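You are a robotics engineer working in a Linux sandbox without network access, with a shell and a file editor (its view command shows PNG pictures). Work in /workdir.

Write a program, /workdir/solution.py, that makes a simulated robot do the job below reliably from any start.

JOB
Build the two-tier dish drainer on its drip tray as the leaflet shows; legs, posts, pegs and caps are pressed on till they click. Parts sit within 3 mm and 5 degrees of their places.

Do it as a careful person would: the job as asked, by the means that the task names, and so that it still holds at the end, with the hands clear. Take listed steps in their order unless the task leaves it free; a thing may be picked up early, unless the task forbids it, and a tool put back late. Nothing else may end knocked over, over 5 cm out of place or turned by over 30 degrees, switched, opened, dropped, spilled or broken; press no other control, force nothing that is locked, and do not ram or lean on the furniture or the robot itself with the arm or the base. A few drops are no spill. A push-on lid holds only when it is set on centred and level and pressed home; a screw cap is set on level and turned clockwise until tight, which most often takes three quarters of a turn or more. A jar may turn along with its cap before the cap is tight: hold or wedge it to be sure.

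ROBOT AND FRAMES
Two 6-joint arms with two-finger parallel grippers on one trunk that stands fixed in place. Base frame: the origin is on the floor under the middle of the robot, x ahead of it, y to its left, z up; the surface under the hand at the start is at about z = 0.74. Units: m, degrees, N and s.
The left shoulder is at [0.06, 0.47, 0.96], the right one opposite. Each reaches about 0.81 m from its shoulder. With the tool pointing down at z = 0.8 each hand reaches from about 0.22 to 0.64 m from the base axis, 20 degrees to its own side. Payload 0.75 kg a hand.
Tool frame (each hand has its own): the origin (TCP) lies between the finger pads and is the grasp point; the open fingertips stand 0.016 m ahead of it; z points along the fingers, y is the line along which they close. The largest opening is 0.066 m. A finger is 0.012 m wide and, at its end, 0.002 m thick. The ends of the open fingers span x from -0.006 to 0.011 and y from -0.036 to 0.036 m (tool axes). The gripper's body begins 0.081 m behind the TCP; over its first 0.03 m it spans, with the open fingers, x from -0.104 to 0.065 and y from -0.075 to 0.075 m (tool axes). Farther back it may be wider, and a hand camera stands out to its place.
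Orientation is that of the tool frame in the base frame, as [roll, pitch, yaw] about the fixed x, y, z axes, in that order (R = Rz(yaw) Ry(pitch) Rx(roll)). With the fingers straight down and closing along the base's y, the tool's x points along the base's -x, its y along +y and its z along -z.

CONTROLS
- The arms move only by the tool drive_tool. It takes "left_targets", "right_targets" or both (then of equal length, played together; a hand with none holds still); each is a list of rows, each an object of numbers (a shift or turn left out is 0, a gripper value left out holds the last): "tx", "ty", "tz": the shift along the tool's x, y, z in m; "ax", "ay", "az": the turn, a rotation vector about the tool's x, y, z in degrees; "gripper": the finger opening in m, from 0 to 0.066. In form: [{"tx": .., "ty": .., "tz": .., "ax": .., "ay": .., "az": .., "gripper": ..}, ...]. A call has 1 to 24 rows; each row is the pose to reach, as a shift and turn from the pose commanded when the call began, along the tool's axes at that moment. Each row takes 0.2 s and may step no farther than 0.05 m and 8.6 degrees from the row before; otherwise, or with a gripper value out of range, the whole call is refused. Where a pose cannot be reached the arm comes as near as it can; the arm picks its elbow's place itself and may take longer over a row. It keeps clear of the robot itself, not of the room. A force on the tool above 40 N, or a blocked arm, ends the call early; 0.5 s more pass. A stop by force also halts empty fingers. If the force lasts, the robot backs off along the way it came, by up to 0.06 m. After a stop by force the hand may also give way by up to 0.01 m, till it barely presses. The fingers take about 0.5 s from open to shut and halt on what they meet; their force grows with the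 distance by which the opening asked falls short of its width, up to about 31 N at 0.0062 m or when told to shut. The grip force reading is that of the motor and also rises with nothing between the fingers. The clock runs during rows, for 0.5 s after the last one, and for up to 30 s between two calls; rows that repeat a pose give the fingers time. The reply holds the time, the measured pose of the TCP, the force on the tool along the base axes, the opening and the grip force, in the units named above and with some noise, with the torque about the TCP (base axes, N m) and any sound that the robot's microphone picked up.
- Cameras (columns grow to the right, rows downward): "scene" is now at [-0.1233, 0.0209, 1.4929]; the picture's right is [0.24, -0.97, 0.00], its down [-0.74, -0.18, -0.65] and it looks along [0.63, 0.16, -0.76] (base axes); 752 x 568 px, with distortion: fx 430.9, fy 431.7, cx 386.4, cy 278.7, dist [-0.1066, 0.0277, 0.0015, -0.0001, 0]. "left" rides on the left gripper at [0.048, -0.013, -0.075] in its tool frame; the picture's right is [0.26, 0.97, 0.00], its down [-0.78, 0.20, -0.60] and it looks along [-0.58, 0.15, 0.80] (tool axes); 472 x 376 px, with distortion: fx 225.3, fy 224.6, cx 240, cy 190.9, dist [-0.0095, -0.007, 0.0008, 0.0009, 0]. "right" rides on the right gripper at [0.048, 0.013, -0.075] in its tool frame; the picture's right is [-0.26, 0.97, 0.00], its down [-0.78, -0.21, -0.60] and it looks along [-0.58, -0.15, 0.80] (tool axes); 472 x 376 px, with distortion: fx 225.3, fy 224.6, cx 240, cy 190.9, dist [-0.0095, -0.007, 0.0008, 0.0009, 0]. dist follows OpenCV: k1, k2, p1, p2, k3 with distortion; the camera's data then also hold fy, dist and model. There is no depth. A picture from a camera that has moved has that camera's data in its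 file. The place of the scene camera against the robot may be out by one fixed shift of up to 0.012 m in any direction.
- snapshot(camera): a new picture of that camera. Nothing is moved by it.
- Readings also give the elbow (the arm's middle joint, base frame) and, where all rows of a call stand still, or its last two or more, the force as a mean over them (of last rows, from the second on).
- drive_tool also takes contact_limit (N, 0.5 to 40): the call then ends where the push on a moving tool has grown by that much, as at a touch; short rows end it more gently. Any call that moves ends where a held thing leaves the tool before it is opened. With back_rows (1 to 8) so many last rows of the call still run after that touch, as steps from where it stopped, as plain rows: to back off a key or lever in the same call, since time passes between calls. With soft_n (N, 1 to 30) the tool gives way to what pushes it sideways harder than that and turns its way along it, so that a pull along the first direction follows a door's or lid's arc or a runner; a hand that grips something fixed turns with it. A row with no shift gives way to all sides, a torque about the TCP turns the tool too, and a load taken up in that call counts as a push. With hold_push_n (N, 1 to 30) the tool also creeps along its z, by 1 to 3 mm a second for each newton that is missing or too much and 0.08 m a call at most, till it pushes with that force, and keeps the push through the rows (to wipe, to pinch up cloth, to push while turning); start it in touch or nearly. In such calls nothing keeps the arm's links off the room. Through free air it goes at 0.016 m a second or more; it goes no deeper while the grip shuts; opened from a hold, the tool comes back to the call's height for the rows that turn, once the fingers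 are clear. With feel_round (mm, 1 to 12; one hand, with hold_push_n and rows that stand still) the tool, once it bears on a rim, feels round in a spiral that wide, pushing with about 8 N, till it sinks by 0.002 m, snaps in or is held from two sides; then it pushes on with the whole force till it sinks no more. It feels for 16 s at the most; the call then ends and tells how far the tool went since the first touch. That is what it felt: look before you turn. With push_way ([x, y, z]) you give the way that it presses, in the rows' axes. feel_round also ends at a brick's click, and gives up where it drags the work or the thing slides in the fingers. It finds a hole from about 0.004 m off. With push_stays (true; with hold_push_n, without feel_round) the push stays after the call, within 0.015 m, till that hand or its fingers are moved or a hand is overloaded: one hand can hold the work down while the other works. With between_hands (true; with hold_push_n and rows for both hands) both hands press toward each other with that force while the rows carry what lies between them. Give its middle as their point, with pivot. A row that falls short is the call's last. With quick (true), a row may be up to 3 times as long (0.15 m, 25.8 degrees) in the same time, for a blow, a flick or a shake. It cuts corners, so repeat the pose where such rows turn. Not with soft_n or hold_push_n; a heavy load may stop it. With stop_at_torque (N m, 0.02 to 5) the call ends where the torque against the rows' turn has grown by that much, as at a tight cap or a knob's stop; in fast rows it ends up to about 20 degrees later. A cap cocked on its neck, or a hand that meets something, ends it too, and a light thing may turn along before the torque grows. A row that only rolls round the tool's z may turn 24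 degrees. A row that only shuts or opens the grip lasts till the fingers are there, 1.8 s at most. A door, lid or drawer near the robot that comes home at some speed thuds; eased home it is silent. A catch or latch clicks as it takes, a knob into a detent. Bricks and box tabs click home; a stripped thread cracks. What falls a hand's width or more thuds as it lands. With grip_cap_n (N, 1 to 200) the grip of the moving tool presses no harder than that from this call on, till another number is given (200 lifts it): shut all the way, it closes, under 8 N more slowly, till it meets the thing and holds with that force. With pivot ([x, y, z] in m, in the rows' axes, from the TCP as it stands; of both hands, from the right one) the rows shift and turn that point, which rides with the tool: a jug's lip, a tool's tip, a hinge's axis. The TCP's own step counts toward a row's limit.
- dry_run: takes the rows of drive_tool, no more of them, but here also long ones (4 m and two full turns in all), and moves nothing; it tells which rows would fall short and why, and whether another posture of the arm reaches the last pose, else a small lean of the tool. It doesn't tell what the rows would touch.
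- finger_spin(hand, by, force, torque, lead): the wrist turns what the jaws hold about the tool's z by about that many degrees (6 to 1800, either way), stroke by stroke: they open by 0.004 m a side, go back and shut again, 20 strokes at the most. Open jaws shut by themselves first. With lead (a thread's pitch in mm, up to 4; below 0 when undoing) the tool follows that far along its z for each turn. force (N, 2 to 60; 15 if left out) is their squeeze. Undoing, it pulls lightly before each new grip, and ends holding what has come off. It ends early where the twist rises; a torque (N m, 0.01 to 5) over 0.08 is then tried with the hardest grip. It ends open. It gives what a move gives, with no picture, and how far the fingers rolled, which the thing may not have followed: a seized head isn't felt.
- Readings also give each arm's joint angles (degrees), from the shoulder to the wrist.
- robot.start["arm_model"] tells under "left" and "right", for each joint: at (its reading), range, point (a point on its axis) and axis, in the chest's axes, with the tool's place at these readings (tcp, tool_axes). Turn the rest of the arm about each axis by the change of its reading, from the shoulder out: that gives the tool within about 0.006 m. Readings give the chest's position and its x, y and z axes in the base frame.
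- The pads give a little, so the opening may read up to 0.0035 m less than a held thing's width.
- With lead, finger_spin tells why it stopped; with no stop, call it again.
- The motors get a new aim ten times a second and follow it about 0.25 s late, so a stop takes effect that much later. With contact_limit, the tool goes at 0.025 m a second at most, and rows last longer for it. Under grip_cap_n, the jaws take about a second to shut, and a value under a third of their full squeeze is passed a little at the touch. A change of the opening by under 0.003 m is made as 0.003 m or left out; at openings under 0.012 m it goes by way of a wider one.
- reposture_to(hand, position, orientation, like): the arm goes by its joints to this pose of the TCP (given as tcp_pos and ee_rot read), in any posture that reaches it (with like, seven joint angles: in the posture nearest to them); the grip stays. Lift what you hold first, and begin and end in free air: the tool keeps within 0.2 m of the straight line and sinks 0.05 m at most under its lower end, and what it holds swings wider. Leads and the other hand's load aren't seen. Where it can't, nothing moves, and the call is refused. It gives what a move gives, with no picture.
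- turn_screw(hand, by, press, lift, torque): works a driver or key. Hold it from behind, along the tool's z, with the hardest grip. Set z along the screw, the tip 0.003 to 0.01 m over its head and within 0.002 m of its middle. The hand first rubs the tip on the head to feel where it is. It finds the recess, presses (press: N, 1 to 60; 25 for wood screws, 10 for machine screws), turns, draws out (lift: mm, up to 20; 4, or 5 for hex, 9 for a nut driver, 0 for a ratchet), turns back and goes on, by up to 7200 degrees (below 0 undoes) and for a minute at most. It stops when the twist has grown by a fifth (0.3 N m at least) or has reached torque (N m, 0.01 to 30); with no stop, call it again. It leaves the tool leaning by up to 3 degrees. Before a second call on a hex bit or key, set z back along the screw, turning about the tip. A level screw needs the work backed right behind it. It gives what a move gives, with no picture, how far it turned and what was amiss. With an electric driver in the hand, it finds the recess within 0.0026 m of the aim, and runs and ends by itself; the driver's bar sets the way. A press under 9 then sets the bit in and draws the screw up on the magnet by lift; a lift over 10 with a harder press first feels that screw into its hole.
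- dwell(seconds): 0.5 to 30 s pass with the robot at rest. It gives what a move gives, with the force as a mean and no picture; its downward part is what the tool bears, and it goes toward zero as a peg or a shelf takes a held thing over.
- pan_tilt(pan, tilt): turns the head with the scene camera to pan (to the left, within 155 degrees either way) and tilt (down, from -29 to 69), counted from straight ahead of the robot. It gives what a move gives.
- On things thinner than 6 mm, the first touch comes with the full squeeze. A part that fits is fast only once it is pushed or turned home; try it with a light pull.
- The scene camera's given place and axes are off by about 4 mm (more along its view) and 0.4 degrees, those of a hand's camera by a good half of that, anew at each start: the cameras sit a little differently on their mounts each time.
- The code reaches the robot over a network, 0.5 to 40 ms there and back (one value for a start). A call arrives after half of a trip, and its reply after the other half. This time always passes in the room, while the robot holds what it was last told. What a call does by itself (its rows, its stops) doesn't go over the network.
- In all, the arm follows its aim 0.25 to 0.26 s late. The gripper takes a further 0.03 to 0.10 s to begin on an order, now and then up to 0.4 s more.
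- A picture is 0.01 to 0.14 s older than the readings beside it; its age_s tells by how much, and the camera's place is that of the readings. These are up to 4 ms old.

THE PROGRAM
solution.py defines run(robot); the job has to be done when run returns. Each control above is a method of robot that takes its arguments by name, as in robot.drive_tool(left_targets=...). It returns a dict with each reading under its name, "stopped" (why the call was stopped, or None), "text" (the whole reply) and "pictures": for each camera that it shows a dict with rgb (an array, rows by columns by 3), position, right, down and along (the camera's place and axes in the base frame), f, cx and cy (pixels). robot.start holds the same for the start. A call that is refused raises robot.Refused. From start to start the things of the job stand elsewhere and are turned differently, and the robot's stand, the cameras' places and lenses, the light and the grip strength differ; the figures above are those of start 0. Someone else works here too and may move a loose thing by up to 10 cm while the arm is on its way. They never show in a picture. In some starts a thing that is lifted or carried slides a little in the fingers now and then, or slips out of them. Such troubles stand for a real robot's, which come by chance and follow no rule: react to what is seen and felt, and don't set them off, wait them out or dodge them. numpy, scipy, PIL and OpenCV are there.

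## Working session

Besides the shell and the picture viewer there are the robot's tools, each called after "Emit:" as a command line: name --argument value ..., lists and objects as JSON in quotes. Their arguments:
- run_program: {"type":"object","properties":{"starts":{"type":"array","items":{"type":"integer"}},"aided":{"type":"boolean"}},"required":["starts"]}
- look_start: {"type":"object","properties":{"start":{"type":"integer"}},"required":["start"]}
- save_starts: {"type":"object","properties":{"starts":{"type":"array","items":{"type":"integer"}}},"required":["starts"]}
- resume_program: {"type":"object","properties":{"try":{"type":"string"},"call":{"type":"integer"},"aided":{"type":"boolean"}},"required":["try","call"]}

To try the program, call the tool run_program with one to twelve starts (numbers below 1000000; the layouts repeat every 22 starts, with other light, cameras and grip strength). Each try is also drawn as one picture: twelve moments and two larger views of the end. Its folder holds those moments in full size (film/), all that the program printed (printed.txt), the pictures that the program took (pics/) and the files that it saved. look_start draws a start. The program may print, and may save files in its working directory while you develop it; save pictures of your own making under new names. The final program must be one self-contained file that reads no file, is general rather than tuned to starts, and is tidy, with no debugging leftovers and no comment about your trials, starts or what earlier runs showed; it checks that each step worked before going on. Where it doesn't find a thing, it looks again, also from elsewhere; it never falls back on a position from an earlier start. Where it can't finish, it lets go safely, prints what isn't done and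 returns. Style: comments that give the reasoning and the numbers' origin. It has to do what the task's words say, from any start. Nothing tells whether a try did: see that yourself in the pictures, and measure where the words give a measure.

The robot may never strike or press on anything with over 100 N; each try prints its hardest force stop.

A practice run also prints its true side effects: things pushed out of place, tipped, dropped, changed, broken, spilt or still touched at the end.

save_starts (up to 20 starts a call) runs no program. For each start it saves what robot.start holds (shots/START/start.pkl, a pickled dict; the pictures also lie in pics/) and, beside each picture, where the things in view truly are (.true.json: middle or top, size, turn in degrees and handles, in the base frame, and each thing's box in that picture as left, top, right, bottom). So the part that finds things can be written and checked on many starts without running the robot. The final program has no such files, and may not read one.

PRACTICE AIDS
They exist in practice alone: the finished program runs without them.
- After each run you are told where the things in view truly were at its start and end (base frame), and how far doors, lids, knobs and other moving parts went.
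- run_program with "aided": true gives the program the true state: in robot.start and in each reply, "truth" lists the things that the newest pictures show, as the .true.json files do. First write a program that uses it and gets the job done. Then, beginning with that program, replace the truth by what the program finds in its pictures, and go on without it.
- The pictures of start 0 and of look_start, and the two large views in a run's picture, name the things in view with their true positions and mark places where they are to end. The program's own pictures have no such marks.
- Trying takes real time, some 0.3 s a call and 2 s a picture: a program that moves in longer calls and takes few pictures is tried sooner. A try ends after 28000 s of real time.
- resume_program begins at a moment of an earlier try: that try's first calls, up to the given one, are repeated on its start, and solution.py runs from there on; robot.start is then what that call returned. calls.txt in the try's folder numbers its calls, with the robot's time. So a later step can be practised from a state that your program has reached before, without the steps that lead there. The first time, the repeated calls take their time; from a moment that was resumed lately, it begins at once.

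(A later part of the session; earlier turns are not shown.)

View /tmp/m.png

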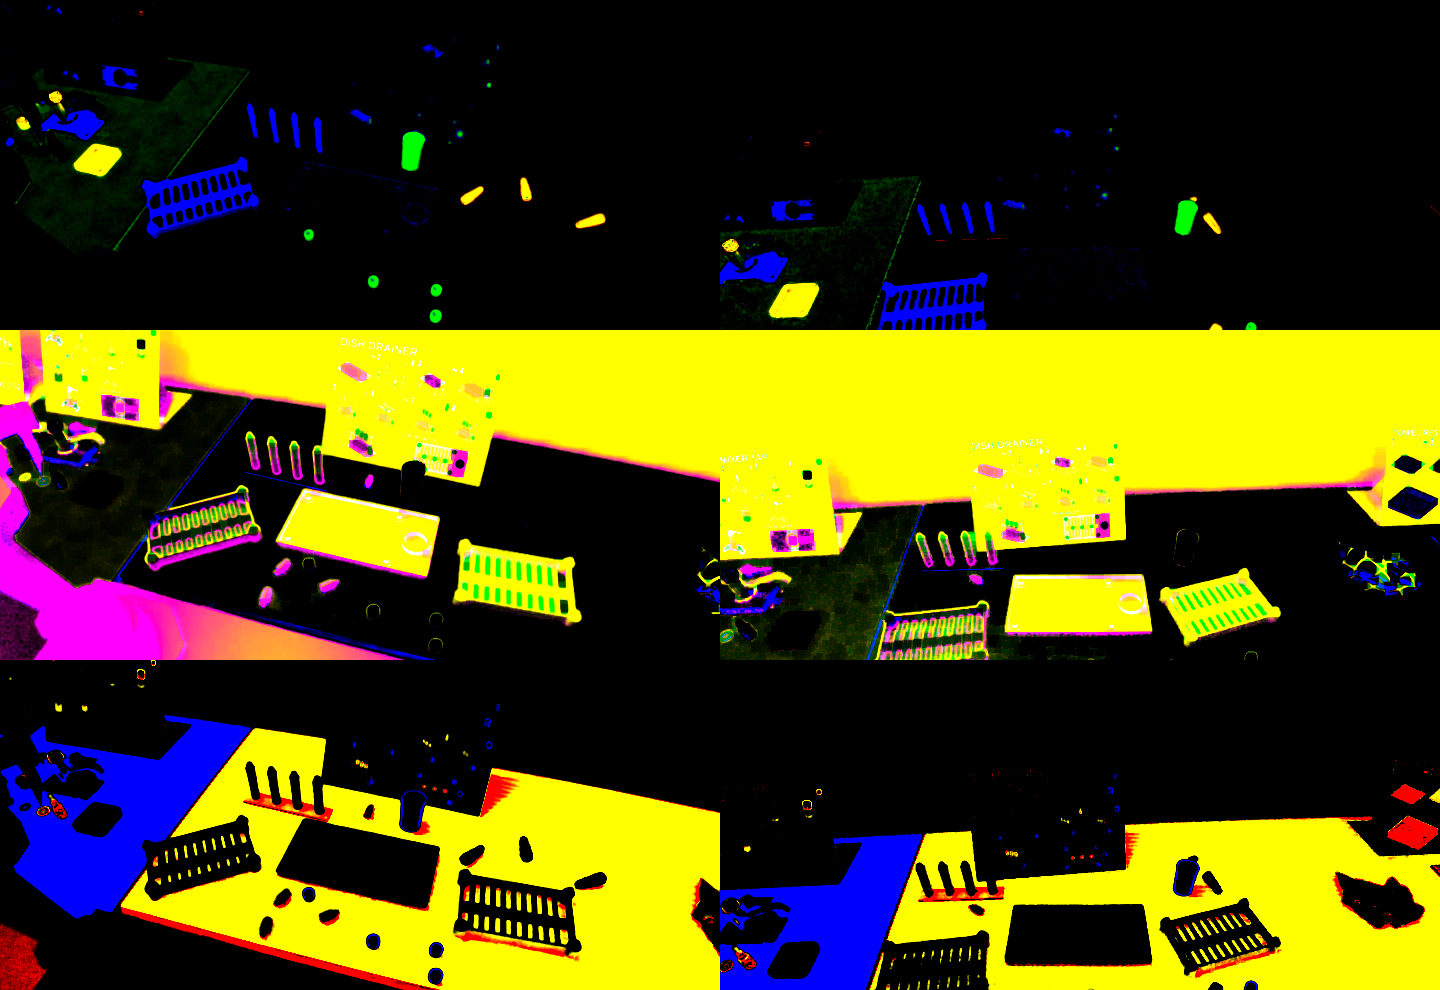

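```bash
cd /workdir; ls; wc -l src/*.py dev/*.py; cat src/a_geometry.py src/b_shapes.py
```

```text
dev
pics
runs
shots
solution.py
src
start0
tools_truth.py
   109 src/a_geometry.py
   198 src/b_shapes.py
   200 src/c_vision.py
   243 src/d_arm.py
    61 src/e_calibration.py
   115 src/f_world.py
    73 src/g_grasps.py
   114 src/h_search.py
   106 src/j_hands.py
   109 dev/base.py
    80 dev/dims.py
    67 dev/exp1.py
    21 dev/exp2.py
     6 dev/exp3.py
    28 dev/fitfinger.py
    51 dev/fitfinger2.py
    44 dev/harness.py
    10 dev/lib.py
    25 dev/models0.py
    20 dev/models1.py
    44 dev/models2.py
    15 dev/mont.py
    11 dev/t1.py
    34 dev/t10.py
    16 dev/t11.py
    19 dev/t12.py
    22 dev/t13.py
    13 dev/t14.py
    13 dev/t2.py
    34 dev/t3.py
    17 dev/t4.py
    10 dev/t5.py
    48 dev/t6.py
     5 dev/t7.py
    16 dev/t8.py
    14 dev/t9.py
    13 dev/truthw.py
  2024 total
import itertools

import cv2
import numpy as np
from scipy import ndimage
from scipy.sparse.csgraph import dijkstra
from scipy.spatial import ConvexHull, cKDTree
from scipy.spatial.transform import Rotation

MM = 0.001
DEG = np.pi / 180
UP = np.array([0.0, 0.0, 1.0])
TABLE = 0.74


# ---------------------------------------------------------------- poses (4 x 4, single or stacked)

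def length(v):
    return np.linalg.norm(v, axis=-1)


def unit(v):
    return np.asarray(v, float) / np.maximum(length(v), 1e-12)[..., None]


def turn(axis, degrees):
    """Rotation matrix about "x", "y" or "z"."""
    c, s = np.cos(np.multiply(degrees, DEG)), np.sin(np.multiply(degrees, DEG))
    i, j, k = {"x": (0, 1, 2), "y": (1, 2, 0), "z": (2, 0, 1)}[axis]
    R = np.zeros(np.shape(c) + (3, 3))
    R[..., i, i], R[..., j, j], R[..., k, k], R[..., j, k], R[..., k, j] = 1, c, c, -s, s
    return R


def pose(p=(0, 0, 0), R=np.eye(3)):
    T = np.zeros(np.broadcast_shapes(np.shape(p)[:-1], np.shape(R)[:-2]) + (4, 4))
    T[..., :3, :3], T[..., :3, 3], T[..., 3, 3] = R, p, 1
    return T


def inv(T):
    R = np.swapaxes(T[..., :3, :3], -1, -2)
    return pose(-(R @ T[..., :3, 3:])[..., 0], R)


def apply(T, points):
    moved = np.asarray(points, float) @ np.swapaxes(T[..., :3, :3], -1, -2)
    return moved + (T[..., :3, 3] if np.ndim(points) == 1 else T[..., None, :3, 3])


def shifted(T, by):
    return pose(T[..., :3, 3] + by, T[..., :3, :3])


def from_six(v):
    """Pose from a shift and a rotation vector (radians)."""
    return pose(v[:3], cv2.Rodrigues(np.array(v[3:], float))[0])


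def to_six(T):
    return np.concatenate([T[..., :3, 3], Rotation.from_matrix(T[..., :3, :3]).as_rotvec()], -1)


def cross_matrix(v):
    return np.cross(np.eye(3), v)


def carry(T):
    """Turns a small motion (six numbers) in the axes of T into the same motion in the outer axes."""
    R = T[:3, :3]
    return np.block([[R, cross_matrix(T[:3, 3]) @ R], [np.zeros((3, 3)), R]])


def spread_of(shift, degrees, T=np.eye(4)):
    """Covariance of a small motion with these deviations about the origin and in the axes of T."""
    sizes = np.r_[np.broadcast_to(shift, 3), np.broadcast_to(degrees, 3) * DEG]
    return carry(T) @ np.diag(sizes ** 2) @ carry(T).T


def heading(v):
    return np.arctan2(v[..., 1], v[..., 0]) / DEG


def level(degrees):
    """Level unit vector with this heading."""
    return turn("z", degrees)[..., 0]


def wrap(degrees, period=360):
    return (degrees + period / 2) % period - period / 2


def angle(a, b):
    return np.arccos(np.clip((unit(a) * unit(b)).sum(-1), -1, 1)) / DEG


def swing(a, b):
    """The shortest rotation that takes direction a to direction b."""
    return from_six(np.r_[0, 0, 0, unit(np.cross(a, b)) * angle(a, b) * DEG])[:3, :3]


def between(A, B, shares):
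    """Poses on the straight way from A to B."""
    step = to_six(inv(A) @ B)
    return np.array([A @ from_six(s * step) for s in shares])


def grid(*axes):
    return np.array(list(itertools.product(*axes)), float)
# ---------------------------------------------------------------- shapes

class Shape:
    """A rigid thing, made of straight edges, bodies of revolution about z and boxes (given in mm).

    lines: (from, to, wall, dark). Where a level face meets an upright one, `wall` is the
        upright one's normal and `dark` is -1 if it lies below the edge, +1 if above: lit from
        above it is the darker one, which tells an edge from its parallel neighbours.
    rounds: (x, y, profile), the profile a list of (radius, z) that runs up the outside.
    boxes: (low corner, high corner); they hide what lies behind them, and are in the way.
    """

    def __init__(self, lines=(), rounds=(), boxes=()):
        self.lines = [(np.array(a) * MM, np.array(b) * MM, np.array(wall), dark) for a, b, wall, dark in lines]
        self.rounds = [(np.array([x, y, 0.0]) * MM, np.array(p, float) * MM) for x, y, p in rounds]
        self.boxes = np.array(boxes, float).reshape(-1, 2, 3) * MM
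        # Each rising piece of a profile as (x, y, least radius, from z, to z, greatest radius).
        self.drums = np.array([(c[0], c[1], min(a[0], b[0]), a[1], b[1], max(a[0], b[0])) for c, p in self.rounds
                               for a, b in zip(p, p[1:]) if b[1] > a[1]]).reshape(-1, 6)
        ring = level(np.arange(0, 360, 30))
        self.pieces = [grid(*box.T) for box in self.boxes] + [
            np.vstack([c + r * ring + z * UP for r, z in p[i:i + 2]])
            for c, p in self.rounds for i in range(len(p) - 1) if p[i + 1, 1] > p[i, 1]]
        self.corners = np.vstack(self.pieces)
        self.low, self.high = self.corners.min(0), self.corners.max(0)

    def distance(self, points):
        """How far these points are from the shape; negative inside."""
        x, y, z = points.T[:, None]
        (x0, y0, z0), (x1, y1, z1) = self.boxes.transpose(1, 2, 0)[..., None]
        cx, cy, _, foot, top, radius = self.drums.T[..., None]
        nearest = np.full(len(points), np.inf)
        for out in ([np.maximum(x0 - x, x - x1), np.maximum(y0 - y, y - y1), np.maximum(z0 - z, z - z1)],
                    [np.hypot(x - cx, y - cy) - radius, np.maximum(foot - z, z - top)]):
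            gap = np.sqrt(sum(np.maximum(o, 0) ** 2 for o in out)) + np.minimum(np.max(out, 0), 0)
            nearest = np.minimum(nearest, gap.min(0, initial=np.inf))
        return nearest

    def edges(self, eye, focal, spacing, upright):
        """Rows (point, tangent, way to the dark side or 0), about `spacing` pixels apart."""
        rows = [np.zeros((0, 9))]

        def straight(a, b, dark=0):
            way, middle = b - a, (a + b) / 2 - eye
            far, size = np.sqrt(middle @ middle), np.sqrt(way @ way)
            across = np.sqrt(max(size ** 2 - (way @ middle / far) ** 2, 0))
            n = int(min(across * focal / max(far, 0.05) / spacing + 0.5, 70))
            if n:
                rows.append(np.c_[a + (np.arange(n)[:, None] + 0.5) / n * way,
                                  np.tile(np.r_[way / size, 0, 0, dark], (n, 1))])

        for a, b, wall, dark in self.lines:
            straight(a, b, dark * (wall @ (eye - a) > 0 and eye[2] > a[2]))
        for centre, profile in self.rounds:
            e = eye - centre
            run = np.diff(profile, axis=0)
            normal = unit(run[:, ::-1] * (1, -1))
            reach = np.hypot(e[0], e[1])
            # A face is seen where normal_r * reach * cos(bearing) exceeds this.
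            limit = normal[:, 0] * profile[:-1, 0] + normal[:, 1] * (profile[:-1, 1] - e[2])
            for i in range(len(run)):
                if abs(limit[i]) < normal[i, 0] * reach:
                    for side in (1, -1):
                        out = level(heading(e) + side * np.arccos(limit[i] / normal[i, 0] / reach) / DEG)
                        straight(*(centre + r * out + z * UP for r, z in profile[i:i + 2]))
            for i in range(1, len(run)):
                r, z = profile[i]
                far = max(np.hypot(reach, e[2] - z), 0.03)
                n = int(np.clip(2 * np.pi * r * focal / far / spacing * 1.3, 8, 80))
                a = np.arange(n) * 2 * np.pi / n
                out, zero = np.c_[np.cos(a), np.sin(a), np.zeros(n)], np.zeros(n)
                below, above = (normal[k, 0] * (out @ e) > limit[k] for k in (i - 1, i))
                crease = below & above & (normal[i - 1] @ normal[i] < 0.6)
                dark = upright * crease * (run[i, 1] if normal[i, 1] < normal[i - 1, 1] else -run[i - 1, 1])
                ring = np.c_[centre + r * out + z * UP, -out[:, 1], out[:, 0], zero, zero, zero, np.sign(dark)]
                rows.append(ring[(below != above) | crease])
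        return np.vstack(rows)

    def hides(self, eye, points, grow=-0.3 * MM):
        """Which of these points lie behind the shape (or inside it), seen from the eye."""
        ray = points - eye
        ray[np.abs(ray) < 1e-9] = 1e-9
        hidden = np.zeros(len(points), bool)
        if len(self.boxes):
            a = (self.boxes[:, None, 0] - grow - eye) / ray
            b = (self.boxes[:, None, 1] + grow - eye) / ray
            enter, leave = np.minimum(a, b).max(2), np.maximum(a, b).min(2)
            hidden |= ((enter < leave) & (enter < 1) & (leave > 0)).any(0)
        if len(self.drums):
            off = eye[:2] - self.drums[:, :2]
            qa, qb = (ray[:, :2] ** 2).sum(1), off @ ray[:, :2].T
            root = qb ** 2 - qa * ((off ** 2).sum(1) - (self.drums[:, 2] + grow) ** 2)[:, None]
            half = np.sqrt(np.maximum(root, 0))
            a = (self.drums[:, 3:4] - grow - eye[2]) / ray[:, 2]
            b = (self.drums[:, 4:5] + grow - eye[2]) / ray[:, 2]
            enter = np.maximum((-qb - half) / qa, np.minimum(a, b))
            leave = np.minimum((half - qb) / qa, np.maximum(a, b))
            hidden |= ((enter < leave) & (enter < 1) & (leave > 0)).any(0)
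        return hidden


def skin(pieces, spacing):
    """Points about `spacing` apart on the faces of convex pieces, with their corners first."""
    points = [piece[ConvexHull(piece).vertices] for piece in pieces]
    for piece in pieces:
        for triangle in piece[ConvexHull(piece).simplices]:
            n = int(length(triangle - np.roll(triangle, 1, 0)).max() / spacing * 1.5) + 1
            points.append(np.array([(i, j, n - i - j) for i in range(n + 1) for j in range(n + 1 - i)]) / n @ triangle)
    points = np.vstack(points)
    tree, kept = cKDTree(points), np.ones(len(points), bool)
    for i in range(len(points)):
        if kept[i]:
            kept[[k for k in tree.query_ball_point(points[i], 0.75 * spacing) if k != i]] = False
    return points[kept]


def rectangle(x, y, z, outward=1, dark=0, gap=0):
    """The edges of a level rectangle, on walls that face outward (1) or inward (-1), less its corners."""
    corners = np.array([(x, y, z), (-x, y, z), (-x, -y, z), (x, -y, z)], float)
    return [(a + gap * unit(b - a), b - gap * unit(b - a), outward * np.cross(b - a, UP), dark)
            for a, b in zip(corners, np.roll(corners, -1, 0))]


def walls(x, y, thick, z0, z1):
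    """Four walls round a rectangle whose outer half sizes are x and y."""
    return [((-x, y - thick, z0), (x, y, z1)), ((-x, -y, z0), (x, thick - y, z1)),
            ((x - thick, -y, z0), (x, y, z1)), ((-x, -y, z0), (thick - x, y, z1))]


def spigot(radius, z0, z1, chamfer=1.4):
    return [(radius, z0), (radius, z1 - chamfer), (radius - chamfer, z1), (0, z1)]


# ---------------------------------------------------------------- the kit
# Sizes in mm, measured by fitting these outlines to close-up pictures of the parts. Every part
# has its origin in the middle of its underside and z up as it stands in the finished drainer.

CORNERS = grid((-110, 110), (-65, 65))
RACK_X, RING_X = -35.0, 124.8          # middle of the rack and of the cup's ring along the tray
TRAY_FLOOR, STUD_SEAT = 5.7, 9.8
LEG_RISE, TIER_RISE, POST_RISE = 29.7, 29.5, 94.5   # from a part's underside to the seat of the next
PEG_PITCH, PEG_SEAT = 65.9, 6.7
WALL_X, WALL_Y, WALL_TOP = 112.8, 67.8, 26.7        # a tier's walls, to their middle


def tray_shape():
    x, y, wall, top = 165.2, 86.0, 2.8, 16.6
    lines = (rectangle(x, y, top, 1, -1) + rectangle(x - wall, y - wall, top, -1, -1) + rectangle(x, y, 2.7)
             + rectangle(x - wall, y - wall, TRAY_FLOOR, -1, 1))
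    stud = [(15, TRAY_FLOOR), (11.9, TRAY_FLOOR), (11.9, STUD_SEAT)] + spigot(5.8, STUD_SEAT, 22.2)
    ring = [(35, TRAY_FLOOR), (30.1, TRAY_FLOOR), (30.1, 18.4), (25.5, 18.4), (25.5, TRAY_FLOOR)]
    return Shape(lines, [(RACK_X + a, b, stud) for a, b in CORNERS] + [(RING_X, 0, ring)],
                 walls(x, y, wall, 0, top) + [((-x, -y, 0), (x, y, TRAY_FLOOR))])


def tier_shape(ribbed):
    """A frame with a sleeve at each corner, nine slats and a centre strip; ribs or three studs on it."""
    half, floor, slat, strip = 1.6, 4.15, 4.75, 12.8
    x, y, slats = WALL_X + half, WALL_Y + half, np.arange(-88, 89, 22)
    lines = (rectangle(x, y, WALL_TOP, 1, -1, 17) + rectangle(x, y, 0.3, gap=17)
             + rectangle(x - 2 * half, y - 2 * half, WALL_TOP, -1, -1, 14))
    boxes = walls(x, y, 2 * half, 0, WALL_TOP) + [((-x, -strip, 0), (x, strip, floor))]
    rounds = [(a, b, [(0, 0), (13, 0), (13, TIER_RISE)] + spigot(5.7, TIER_RISE, 42, 0.9)) for a, b in CORNERS]
    for a, b in zip(np.r_[2 * half - x, slats + slat], np.r_[slats - slat, x - 2 * half]):
        lines += [((a, s * strip, floor), (b, s * strip, floor), (0, s, 0), -1) for s in (1, -1)]
    for at in slats:
        boxes.append(((at - slat, -y, 0), (at + slat, y, floor)))
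        for s, t in grid((1, -1), (1, -1)):
            lines.append(((at + s * slat, t * strip, floor), (at + s * slat, t * 66, floor), (s, 0, 0), -1))
        if ribbed:
            boxes += [((at - 1.45, -wide, floor), (at + 1.45, wide, top)) for wide, top in ((28, 22), (34, 13))]
            for s in (1, -1):
                foot, top = np.array([at + s * 1.45, 39.6, floor]), np.array([at + s * 1.45, 27.8, 22])
                other = np.array([1, -1, 1])
                lines += [(a, b, (s, 0, 0), dark) for a, b, dark in (
                    (top, top * other, -1), (foot, foot * other, 1), (foot, top, 0), (foot * other, top * other, 0))]
    if not ribbed:
        stud = [(12.8, floor), (11.8, floor), (11.8, PEG_SEAT)] + spigot(4.4, PEG_SEAT, 17.6, 0.9)
        rounds += [(k * PEG_PITCH, 0, stud) for k in (-1, 0, 1)]
    return Shape(lines, rounds, boxes)


def turned(profile):
    return Shape(rounds=[(0, 0, profile)])


def tube(rise):
    """A leg or post: a socket below, a spigot above."""
    return turned([(6.1, 3), (6.1, 0), (10.35, 0), (10.35, rise)] + spigot(5.8, rise, rise + 12.3))


SHAPES = {
    "tray": tray_shape(), "plate tier": tier_shape(True), "glass tier": tier_shape(False),
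    "leg": tube(LEG_RISE), "post": tube(POST_RISE),
    "cup": turned([(0, 0), (23.6, 0), (25.4, 42), (27.2, 85), (25.0, 85), (24.0, 65)]),
    "peg": turned([(6.3, 3), (6.3, 0), (11, 0), (11, 11), (9.25, 34), (6.7, 62), (4.1, 65.6), (0, 67)]),
    "cap": turned([(0, 0), (12.05, 0), (12.05, 13), (11.3, 17), (7.8, 19.6), (4, 20.7), (0, 21)]),
}
```

```bash
cd /workdir; cat src/c_vision.py src/d_arm.py
```

```text
# ---------------------------------------------------------------- pictures

TURN_WEIGHT = 11.0   # ten degrees between two edges' directions count as two pixels between them


class View:
    """One picture with its lens; all geometry in it is in the camera's own frame."""

    def __init__(self, picture):
        self.rgb = np.ascontiguousarray(picture["rgb"], np.uint8)
        self.focal = np.array([picture["f"], picture.get("fy", picture["f"])])
        self.centre = np.array([picture["cx"], picture["cy"]])
        self.lens = np.array(picture.get("dist", np.zeros(5)), float)
        u, _, v = np.linalg.svd(np.array([picture[k] for k in ("right", "down", "along")], float).T)
        self.pose = pose(picture["position"], u @ v)
        self.free = np.ones(self.rgb.shape[:2], np.uint8)
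        self.tree = None

    def project(self, points):
        x, y = np.moveaxis(points[..., :2] / np.maximum(points[..., 2:], 1e-3), -1, 0)
        r = np.minimum(x * x + y * y, 3.0)
        k1, k2, p1, p2, k3 = self.lens
        bend = 1 + r * (k1 + r * (k2 + r * k3))
        return np.stack([x * bend + 2 * p1 * x * y + p2 * (r + 2 * x * x),
                         y * bend + 2 * p2 * x * y + p1 * (r + 2 * y * y)], -1) * self.focal + self.centre

    def rays(self, pixels):
        K = np.array([[self.focal[0], 0, self.centre[0]], [0, self.focal[1], self.centre[1]], [0, 0, 1]])
        xy = cv2.undistortPoints(np.array(pixels, float).reshape(-1, 1, 2), K, self.lens)[:, 0]
        return np.c_[xy, np.ones(len(xy))]

    def on_level(self, pixels, z):
        """Where these pixels lie (base frame) if they are at height z."""
        rays = self.rays(pixels) @ self.pose[:3, :3].T
        return self.pose[:3, 3] + rays * (z - self.pose[2, 3]) / np.minimum(rays[:, 2:], -1e-3)

    def cover(self, points, margin=3):
        """Marks the convex body with these corners as hiding what is behind it."""
        points = points[points[:, 2] > 0.004]
        if len(points) > 2:
            hull = cv2.convexHull(np.clip(self.project(points), -3000, 3000).round().astype(np.int32))
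            cv2.fillConvexPoly(self.free, hull, 0)
            cv2.polylines(self.free, [hull], True, 0, 2 * margin)

    def shows(self, points):
        u, v = self.project(points).round().astype(int).T
        rows, columns = self.free.shape
        inside = (points[:, 2] > 0.01) & (u > 2) & (v > 2) & (u < columns - 3) & (v < rows - 3)
        return inside & (self.free[np.clip(v, 0, rows - 1), np.clip(u, 0, columns - 1)] > 0)

    def find_edges(self):
        """Edge points to a fraction of a pixel, indexed by place and direction."""
        if self.tree is not None:
            return
        # The root lifts the dark tones, in which legs and fingers differ.
        image = cv2.GaussianBlur(255 * (self.rgb.astype(np.float32) / 255) ** 0.75, (0, 0), 0.8)
        gx, gy = (cv2.Scharr(image, cv2.CV_32F, *d) / 32 for d in ((1, 0), (0, 1)))
        xx, xy, yy = (gx * gx).mean(2), (gx * gy).mean(2), (gy * gy).mean(2)
        way = 0.5 * np.arctan2(2 * xy, xx - yy)
        size = np.sqrt(0.5 * (xx + yy + np.hypot(xx - yy, 2 * xy)))
        noise = max(float(np.percentile(size, 25)), 0.35)
        dx, dy = (np.int16(64 * size * f(way)) for f in (np.cos, np.sin))
        v, u = np.nonzero(cv2.Canny(dx, dy, 64 * 2.2 * noise, 64 * 4.5 * noise, L2gradient=True))
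        way = way[v, u]
        normal = np.c_[np.cos(way), np.sin(way)]
        before, after = (ndimage.map_coordinates(size, [v + s * normal[:, 1], u + s * normal[:, 0]], order=1)
                         for s in (-1, 1))
        peak = 0.5 * (before - after) / np.minimum(before + after - 2 * size[v, u], -1e-6)
        self.edge_at = np.c_[u, v] + np.clip(peak, -0.7, 0.7)[:, None] * normal
        brighter = normal[:, 0] * gx[v, u].sum(1) + normal[:, 1] * gy[v, u].sum(1)
        self.edge_normal, self.edge_size = normal * np.where(brighter < 0, -1, 1)[:, None], size[v, u]
        self.tree = cKDTree(np.c_[self.edge_at, TURN_WEIGHT * self.edge_normal])
        # For 16 directions: how near each pixel is to a clear edge of that direction (0 to 1).
        way = np.arctan2(self.edge_normal[:, 1], self.edge_normal[:, 0]) / DEG
        self.near = np.zeros((16,) + self.free.shape, np.float32)
        for k in range(16):
            chosen = np.abs(wrap(way - 22.5 * k)) < 18
            self.near[k, v[chosen], u[chosen]] = np.minimum(self.edge_size[chosen] / 5, 1)
            self.near[k] = cv2.GaussianBlur(cv2.dilate(self.near[k], np.ones((3, 3), np.uint8)), (0, 0), 1.2)

    def visible(self, T, parts, blockers=(), spacing=4.0):
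        """The edges to be seen of parts [(shape, pose in the frame T)], in that frame.

        blockers: (shape, pose in the camera's frame) of other things that may be in the way.
        """
        found = []
        for shape, where in parts:
            upright = (self.pose @ T @ where)[2, 2] > 0.9
            rows = shape.edges(inv(T @ where)[:3, 3], self.focal[0], spacing, upright)
            found.append(np.c_[apply(where, rows[:, :3]), rows[:, 3:6] @ where[:3, :3].T,
                               rows[:, 6:] @ where[:3, :3].T])
        found = np.vstack(found)
        found = found[self.shows(apply(T, found[:, :3]))]
        for shape, where, grow in ([(s, T @ w, -0.3 * MM) for s, w in parts]
                                   + [(s, w, 1.5 * MM) for s, w in blockers]):
            back = inv(where)
            found = found[~shape.hides(back[:3, 3], apply(back @ T, found[:, :3]), grow)]
        return found

    def outline(self, T, edges):
        """Pixels of these edges, their normals (to the bright side), and where that side is known."""
        pixels, ahead, dark = (self.project(apply(T, edges[:, :3] + step))
                               for step in (0, 1e-4 * edges[:, 3:6], 1e-4 * edges[:, 6:]))
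        normal = unit((ahead - pixels)[:, ::-1] * (1, -1) + 1e-12)
        side = ((dark - pixels) * normal).sum(1)
        return pixels, normal * np.where(side > 0, -1, 1)[:, None], side != 0

    def match(self, T, edges, within):
        """For each edge point the distance to the picture's nearest like edge, and its slope by T."""
        pixels, normal, sided = self.outline(T, edges)
        (gap, index), (other_gap, other) = (
            self.tree.query(np.c_[pixels, s * TURN_WEIGHT * normal], distance_upper_bound=within + 2.5)
            for s in (1, -1))
        swap = ~sided & (other_gap < gap)
        found = np.isfinite(gap) | swap
        index = np.where(found, np.where(swap, other, index), 0)
        error = np.where(found, ((self.edge_at[index] - pixels) * normal).sum(1), 1e3)
        seen = apply(T, edges[:, :3])
        pull = normal * self.focal / seen[:, 2:]
        pull = np.c_[pull, -(pull * seen[:, :2]).sum(1) / seen[:, 2]] @ T[:3, :3]
        return error, np.c_[pull, np.cross(edges[:, :3], pull)]

    def settle(self, T, edges, prior, widths):
        """Gauss-Newton on the edges' distances, with a Tukey weight that narrows step by step."""
        expected, stiffness = prior
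        for width in widths:
            error, slope = self.match(T, edges, width)
            weight = np.maximum(1 - (error / width) ** 2, 0) ** 2
            # Neighbouring points err alike, so each counts as if it were good to 1 pixel only.
            known = (slope.T * weight) @ slope
            step = np.linalg.solve(known + stiffness, slope.T @ (weight * error)
                                   - stiffness @ to_six(inv(expected) @ T))
            T = T @ from_six(step)
        return T, known, np.exp(-0.5 * (error / 0.8) ** 2).mean()

    def fit(self, parts, expected, spread, blockers=(), tries=8):
        """Fits the pose of parts in the camera's frame to the picture's edges.

        spread: covariance of the shift and turn by which `expected` may be off, in its own axes.
        """
        self.find_edges()
        spread = np.diag(np.square(spread)) if np.ndim(spread) == 1 else spread
        prior = (expected, np.linalg.inv(spread))
        edges = self.visible(expected, parts, blockers)
        if len(edges) < 12:
            return Fit(expected, np.zeros((6, 6)), 0.0, len(edges))
        few = edges[::max(1, len(edges) // 200)]

        def tried(start, widths):
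            T, _, share = self.settle(start, few, prior, widths)
            off = to_six(inv(expected) @ T)
            return share - 0.003 * off @ prior[1] @ off, T

        best = max((tried(T, (8, 6, 5, 4, 3, 2.5, 2, 2)) for T in self.guesses(expected, spread, few, tries)),
                   key=lambda b: b[0])
        # A fit may hang on a neighbouring edge: shake it along the ways that it is least sure of.
        root = np.linalg.cholesky(spread)
        slope = self.match(best[1], few, 2)[1] @ root
        sizes, ways = np.linalg.eigh(slope.T @ slope / len(few))
        for size, way in zip(sizes, ways.T):
            if np.sqrt(max(size, 0)) > 0.8:
                shake = root @ way * 2.2 / np.sqrt(size)
                best = max([best] + [tried(best[1] @ from_six(s * shake), (3, 3, 2.5, 2, 2)) for s in (1, -1)],
                           key=lambda b: b[0])
        T = best[1]
        for widths in ((3, 2.5, 2), (2, 1.6, 1.6, 1.6)):
            edges = self.visible(T, parts, blockers, 3.0)
            if len(edges) < 12:
                return Fit(expected, np.zeros((6, 6)), 0.0, len(edges))
            T, known, share = self.settle(T, edges, prior, widths)
        return Fit(T, known, share, len(edges))

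    def guesses(self, expected, spread, edges, count):
        """Starting poses: the likeliest ways to be off, each scored by the edges that it meets."""
        pixels, normal, sided = self.outline(expected, edges)
        root = np.linalg.cholesky(spread)
        moves = np.array([self.project(apply(expected @ from_six(1e-2 * v), edges[:, :3])) - pixels
                          for v in root.T]) * 1e2
        ways, sizes, _ = np.linalg.svd(moves.reshape(6, -1) / np.sqrt(len(edges)), full_matrices=False)
        # A grid about 3 pixels fine, out to 3 standard deviations, along the four main ways.
        fine = max(3.0, (np.prod(np.maximum(6 * sizes[:4], 3.0)) / 6000) ** 0.25)
        axes = [np.arange(-int(3 * s / fine), int(3 * s / fine) + 1) * fine / s for s in sizes[:4]]
        grid = np.array(list(itertools.product(*axes))) @ ways[:, :4].T
        grid = grid[np.linalg.norm(grid, axis=1) < 3.3]
        moved = pixels + (grid @ moves.reshape(6, -1)).reshape(len(grid), -1, 2)
        u, v = (np.clip(moved[..., k].round().astype(int), 0, self.free.shape[1 - k] - 1) for k in (0, 1))
        way = np.round(np.arctan2(normal[:, 1], normal[:, 0]) / np.pi * 8).astype(int) % 16
        near = np.maximum(self.near[way, v, u], self.near[(way + 8) % 16, v, u] * ~sided)
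        chosen = []
        for i in np.argsort(0.004 * (grid ** 2).sum(1) - near.mean(1))[:200]:
            if len(chosen) < count and all(np.abs(moved[i] - moved[k]).mean() > 2.0 for k in chosen):
                chosen.append(i)
        return [expected] + [expected @ from_six(root @ grid[i]) for i in chosen]


class Fit:
    """A fitted pose, the information the picture gave on it, and the share found of `count` edge points."""

    def __init__(self, T, known, share, count):
        self.pose, self.known, self.share, self.count = T, known, share, count
# ---------------------------------------------------------------- the arms
# Joints in degrees: waist, shoulder, elbow, forearm roll, wrist pitch, wrist roll. The left arm's
# waist and rolls read mirrored; here both arms count alike. Lengths and ranges are arm_model's.

UPPER_ARM, FOREARM, HAND = np.array([0.06, 0.0, 0.3]), 0.3, 0.1997
JOINT_LOW = np.array([-110, -60, 8, -168, 17, -168])   # the wrist is singular when straight
JOINT_HIGH = np.array([110, 69.5, 160, 168, 108, 168])  # bent further, the gripper nears the forearm
STIFFNESS = np.array([43, 190, 230, 78, 110, 10]) * DEG   # N m per degree, from pressing on the table
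SCATTER = np.array([0.08, 0.1, 0.13, 0.2, 0.17, 0.16])    # degrees by which a repeated move ends otherwise
DOWN = np.diag([-1.0, 1.0, -1.0])
WIDE = 0.066
# The hand cameras on their tools as the pictures' data give them: shift (mm), rotation vector (degrees).
CAMERA_MOUNT = {"left": (47.8, -12.6, -74.7, -31.14, -23.98, 72.43), "right": (47.8, 12.6, -74.3, -25.68, -33.38, 100.8)}


def chain(q):
    """Elbow, wrist and tool pose for joints q, counted from the shoulder."""
    upper = turn("z", q[..., 0]) @ turn("y", q[..., 1])
    fore = upper @ turn("y", q[..., 2] - 90)
    R = fore @ turn("x", q[..., 3]) @ turn("y", q[..., 4]) @ turn("x", q[..., 5]) @ turn("y", 90)
    elbow = upper @ UPPER_ARM
    wrist = elbow + FOREARM * fore[..., 0]
    return elbow, wrist, pose(wrist + HAND * R[..., 2], R)


def joints_for(T):
    """Joints (elbow up, wrist pitch positive) for tool poses counted from the shoulder; nan if too far."""
    wrist = T[..., :3, 3] - HAND * T[..., :3, 2]
    far, upper = length(wrist), length(UPPER_ARM)
    rise = np.arcsin(wrist[..., 2] / far) / DEG
    with np.errstate(invalid="ignore"):
        a = np.arccos((upper ** 2 + far ** 2 - FOREARM ** 2) / (2 * upper * far)) / DEG
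        b = np.arccos((FOREARM ** 2 + far ** 2 - upper ** 2) / (2 * FOREARM * far)) / DEG
    shoulder = np.arctan2(UPPER_ARM[2], UPPER_ARM[0]) / DEG - rise - a
    M = turn("y", rise - b) @ turn("z", -heading(wrist)) @ T[..., :3, :3] @ turn("y", -90)
    return np.stack([heading(wrist), shoulder, 90 - shoulder - rise + b,
                     np.arctan2(M[..., 1, 0], -M[..., 2, 0]) / DEG, np.arccos(np.clip(M[..., 0, 0], -1, 1)) / DEG,
                     np.arctan2(M[..., 0, 1], M[..., 0, 2]) / DEG], -1)


def jacobian(q):
    """Shift of the TCP and turn of the tool (base axes, columns) per radian of each joint."""
    here, moved = chain(q)[2], chain(q + 1e-3 * np.eye(6))[2]
    return np.c_[moved[:, :3, 3] - here[:3, 3],
                 Rotation.from_matrix(moved[:, :3, :3] @ here[:3, :3].T).as_rotvec()].T / (1e-3 * DEG)


def gravity_load(q):
    """Rough torque (N m) of the arm's weight on each joint: 9, 5 and 9 N at elbow, wrist and gripper."""
    elbow, wrist, tool = chain(q + 1e-3 * np.vstack([np.zeros(6), np.eye(6)]))
    energy = 9 * elbow[:, 2] + 14 * wrist[:, 2] + 9 * 0.08 * tool[:, 2, 2]
    return (energy[0] - energy[1:]) / (1e-3 * DEG)


def finger_pieces():
    """One finger as convex pieces (tool axes, y from its pad), fitted to its outline in pictures."""
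    wedge = [(10.4, 0, 15.3), (0, 0, 16.8), (10.4, 2.2, 15.3), (0, 2.2, 16.8), (-22, 21.5, -36), (15.6, 22.3, -21),
             (14, 5, -37), (-27, 7.7, -60)]
    knuckle = [(20 + 9 * x, y, -49.7 + 9 * z) for x, z, _ in level(np.arange(0, 360, 30)) for y in (7.5, 26.1)]
    root = [(24, 7.5, -52), (24, 27, -52), (28, 7.5, -80), (28, 27, -80), (-27, 8, -60), (-27, 8, -80),
            (-27, 27, -80), (-22, 27, -45), (14, 5, -37)]
    return [np.array(piece) * MM for piece in (wedge, knuckle, root)]


def body_pieces():
    """The gripper's rail, its motor and wrist, the hand camera, and the box on its bracket opposite."""
    rail = np.vstack([grid((-35, 35), (-45, 45), (-81, -100)), grid((-20, 20), (-75, 75), (-81, -100))])
    box = [(x, y, z) for x, z in ((-102, -96), (-63, -113), (-112, -117), (-73, -135)) for y in (-21, 21)]
    return [np.array(piece) * MM for piece in (
        rail, grid((-35, 25), (-32, 32), (-100, -225)), grid((43, 65), (-24, 24), (-73, -97)), box)]


FINGER, BODY = finger_pieces(), body_pieces()
FINGER_SKIN = np.vstack([skin(FINGER[:1], 6 * MM), skin(FINGER[1:], 16 * MM)])
BODY_SKIN = np.vstack([skin(BODY[:2], 24 * MM), skin(BODY[2:], 18 * MM)])


def both_fingers(points, opening):
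    return [(points + (0, opening / 2, 0)) * (1, side, 1) for side in (1, -1)]


class Trouble(Exception):
    """A step did not go as planned; the work is looked over and planned anew."""


class Arm:
    """One arm. `q` and `tool` are where it truly is, as far as the calibration knows."""

    def __init__(self, robot, name):
        self.robot, self.name = robot, name
        self.side = 1 if name == "left" else -1
        self.mirror = np.array([-self.side, 1, 1, -self.side, 1, -self.side])
        self.shoulder = np.array([0.06, 0.47 * self.side, 0.96])
        # What the calibration finds: joint offsets, the camera's place on the hand, the shoulder's shift.
        self.errors = np.zeros(15)
        self.take_in(robot.start)
        self.mount = from_six(np.array(CAMERA_MOUNT[name]) * np.repeat([MM, DEG], 3))
        self.aim = None      # the commanded joints; unknown at first and after a stop
        self.load = None     # the part in the fingers
        # A joint comes to rest at aim + a + b load - way (c + d |load|), in degrees; learnt while moving.
        self.lag = np.array([[0, 0, 0.22, 0], [0, 0.14, 0.2, 0.06], [0, 0.14, 0.3, 0.05],
                             [0, 0.2, 0.1, 0], [0, 0.2, 0.05, 0], [0, 0, 0.15, 0]])
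        self.lag_spread = np.tile(np.diag([0.1, 0.04, 0.1, 0.03]) ** 2, (6, 1, 1))

    def take_in(self, reply):
        self.reply = reply
        self.opening, self.force = reply[self.name + "_opening"], np.array(reply[self.name + "_contact_force"])
        # The joints read to 0.1 degrees only; the pose, read to 0.1 mm, refines them.
        q = np.delete(reply[self.name + "_joint angles"], 2) * self.mirror
        R = Rotation.from_euler("xyz", reply[self.name + "_ee_rot"], degrees=True).as_matrix()
        T = chain(q)[2]
        off = np.r_[reply[self.name + "_tcp_pos"] - self.shoulder - T[:3, 3],
                    Rotation.from_matrix(R @ T[:3, :3].T).as_rotvec()]
        weight = np.repeat([1 / (0.15 * MM), 1 / (0.05 * DEG)], 3)
        slope = weight[:, None] * jacobian(q) * DEG
        self.reading = q + np.linalg.solve(slope.T @ slope + np.eye(6) / 0.1 ** 2, slope.T @ (weight * off))

    @property
    def q(self):
        return self.reading + self.errors[:6]

    @property
    def origin(self):
        return self.shoulder + self.errors[12:]

    @property
    def tool(self):
        return self.tool_at(self.q)

    @property
    def eye(self):
        """The hand camera in the tool's frame."""
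        return self.mount @ from_six(self.errors[6:12])

    @property
    def camera(self):
        return self.tool @ self.eye

    def tool_at(self, q):
        return shifted(chain(q)[2], self.origin)

    def joints(self, T):
        return joints_for(shifted(T, -self.origin))

    def room(self, q):
        """Degrees to the nearest limit of a joint; negative or nan where the pose cannot be taken."""
        read = q - self.errors[:6]
        return np.minimum(read - JOINT_LOW, JOINT_HIGH - read).min(-1)

    def lag_terms(self, q, way):
        load = gravity_load(q)
        return np.c_[np.ones(6), load, -way, -way * np.abs(load)]

    def send(self, aims, opening=None):
        """Drives through these commanded joints, one row each."""
        for first in range(0, len(aims), 24):
            batch = np.array(aims[first:first + 24])
            steps = to_six(inv(chain(self.aim)[2]) @ chain(batch)[2]) / np.repeat([1, DEG], 3)
            rows = [dict(zip(("tx", "ty", "tz", "ax", "ay", "az"), map(float, step))) for step in steps]
            if opening is not None:
                rows = [dict(row, gripper=float(opening)) for row in rows]
            self.take_in(self.robot.drive_tool(**{self.name + "_targets": rows}))
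            self.aim = batch[-1]
            if self.reply["stopped"] or "out of reach" in self.reply["text"]:
                self.aim = None
                raise Trouble(f"the {self.name} arm stopped: {self.reply['stopped'] or 'out of reach'}")

    def follow(self, waypoints, opening=None, pace=1.0, push=None):
        """Goes through these true joints, at this share of the top speed.

        Each joint is aimed beyond its goal by its sag and friction. push: a force (base axes)
        that the tool is to exert at the last waypoint; the joints' springs are wound up for it.
        """
        start = at = self.reading
        aims, way = [], np.zeros(6)
        for goal in np.array(waypoints) - self.errors[:6]:
            way = np.clip((goal - at) / 0.12, -1, 1)
            aims.append(goal - (self.lag_terms(goal, way) * self.lag).sum(1))
            at = goal
        if push is not None:
            wound = jacobian(at)[:3].T @ push / STIFFNESS
            aims[-1] = at + wound - (self.lag_terms(at, np.clip(wound / 0.5, -1, 1)) * self.lag).sum(1)
        rows = [self.aim]
        for aim in aims:
            fine = chain(np.linspace(rows[-1], aim, 21))[2]
            steps = to_six(inv(fine[:-1]) @ fine[1:])
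            # A row may be 0.05 m and 8.6 degrees long.
            count = 20 * max(length(steps[:, :3]).max() / 0.048, length(steps[:, 3:]).max() / (8.3 * DEG)) / pace
            rows += list(np.linspace(rows[-1], aim, int(count) + 2)[1:])
        self.send(rows[1:] + rows[-1:] * 2, opening)   # two still rows let the joints come to rest
        if push is None:
            self.learn(way, np.abs(self.reading - start))

    def learn(self, way, moved):
        """A Kalman step on the lag of those joints that slid up to their rest in free air."""
        terms = self.lag_terms(self.reading, way)
        # The rule holds only locally: after a long way, its constant part has to be learnt anew.
        self.lag_spread[:, 0, 0] += 0.02 ** 2 + 0.12 ** 2 * min(moved.max() / 20, 1)
        self.miss = self.reading - self.aim - (terms * self.lag).sum(1)
        for j in np.nonzero(np.abs(way) == 1)[0]:
            gain = self.lag_spread[j] @ terms[j]
            variance = terms[j] @ gain + SCATTER[j] ** 2
            # A joint that stuck tells something only if it should have slid.
            if (moved[j] > 0.1 or self.miss[j] * way[j] < 0) and self.miss[j] ** 2 < 25 * variance:
                self.lag[j] += gain * self.miss[j] / variance
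                self.lag_spread[j] -= np.outer(gain, gain) / variance

    def slide(self, T, opening=None, pace=0.25, push=None):
        """Takes the tool straight to pose T."""
        count = int(length(T[:3, 3] - self.tool[:3, 3]) / 0.02) + 1
        waypoints = self.joints(between(self.tool, T, np.arange(1, count + 1) / count))
        if not (self.room(waypoints) > -4).all():
            raise Trouble(f"the {self.name} arm cannot go straight on")
        self.follow(waypoints, opening, pace, push)

    def settle(self, T, within=0.8 * MM, point=(0, 0, 0)):
        """Corrects until this point of the tool is that near to its place; heights count half."""
        for _ in range(4):
            off = apply(T, point) - apply(self.tool, point)
            if length(off * (1, 1, 0.5)) < within and length(to_six(inv(T) @ self.tool)[3:]) < 0.6 * DEG:
                return
            self.slide(T)

    def grip(self, opening):
        self.send([self.aim], opening)

    def look(self):
        """A picture of the hand camera, at its calibrated place and with the fingers masked."""
        view = View(self.robot.snapshot(camera=self.name)["pictures"][self.name])
        view.pose = self.camera
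        for piece in FINGER:
            for finger in both_fingers(piece, self.opening):
                view.cover(apply(inv(self.eye), finger), 5)
        return view

    def reset_aim(self):
        """Rows count from the commanded pose, which no reading tells; an absolute move makes it known."""
        aim = self.reading - (self.lag_terms(self.reading, np.zeros(6)) * self.lag).sum(1)
        T = shifted(chain(aim)[2], self.shoulder)
        self.take_in(self.robot.reposture_to(
            hand=self.name, position=T[:3, 3].tolist(), like=np.insert(aim * self.mirror, 2, 0).tolist(),
            orientation=Rotation.from_matrix(T[:3, :3]).as_euler("xyz", degrees=True).tolist()))
        self.aim = aim
```

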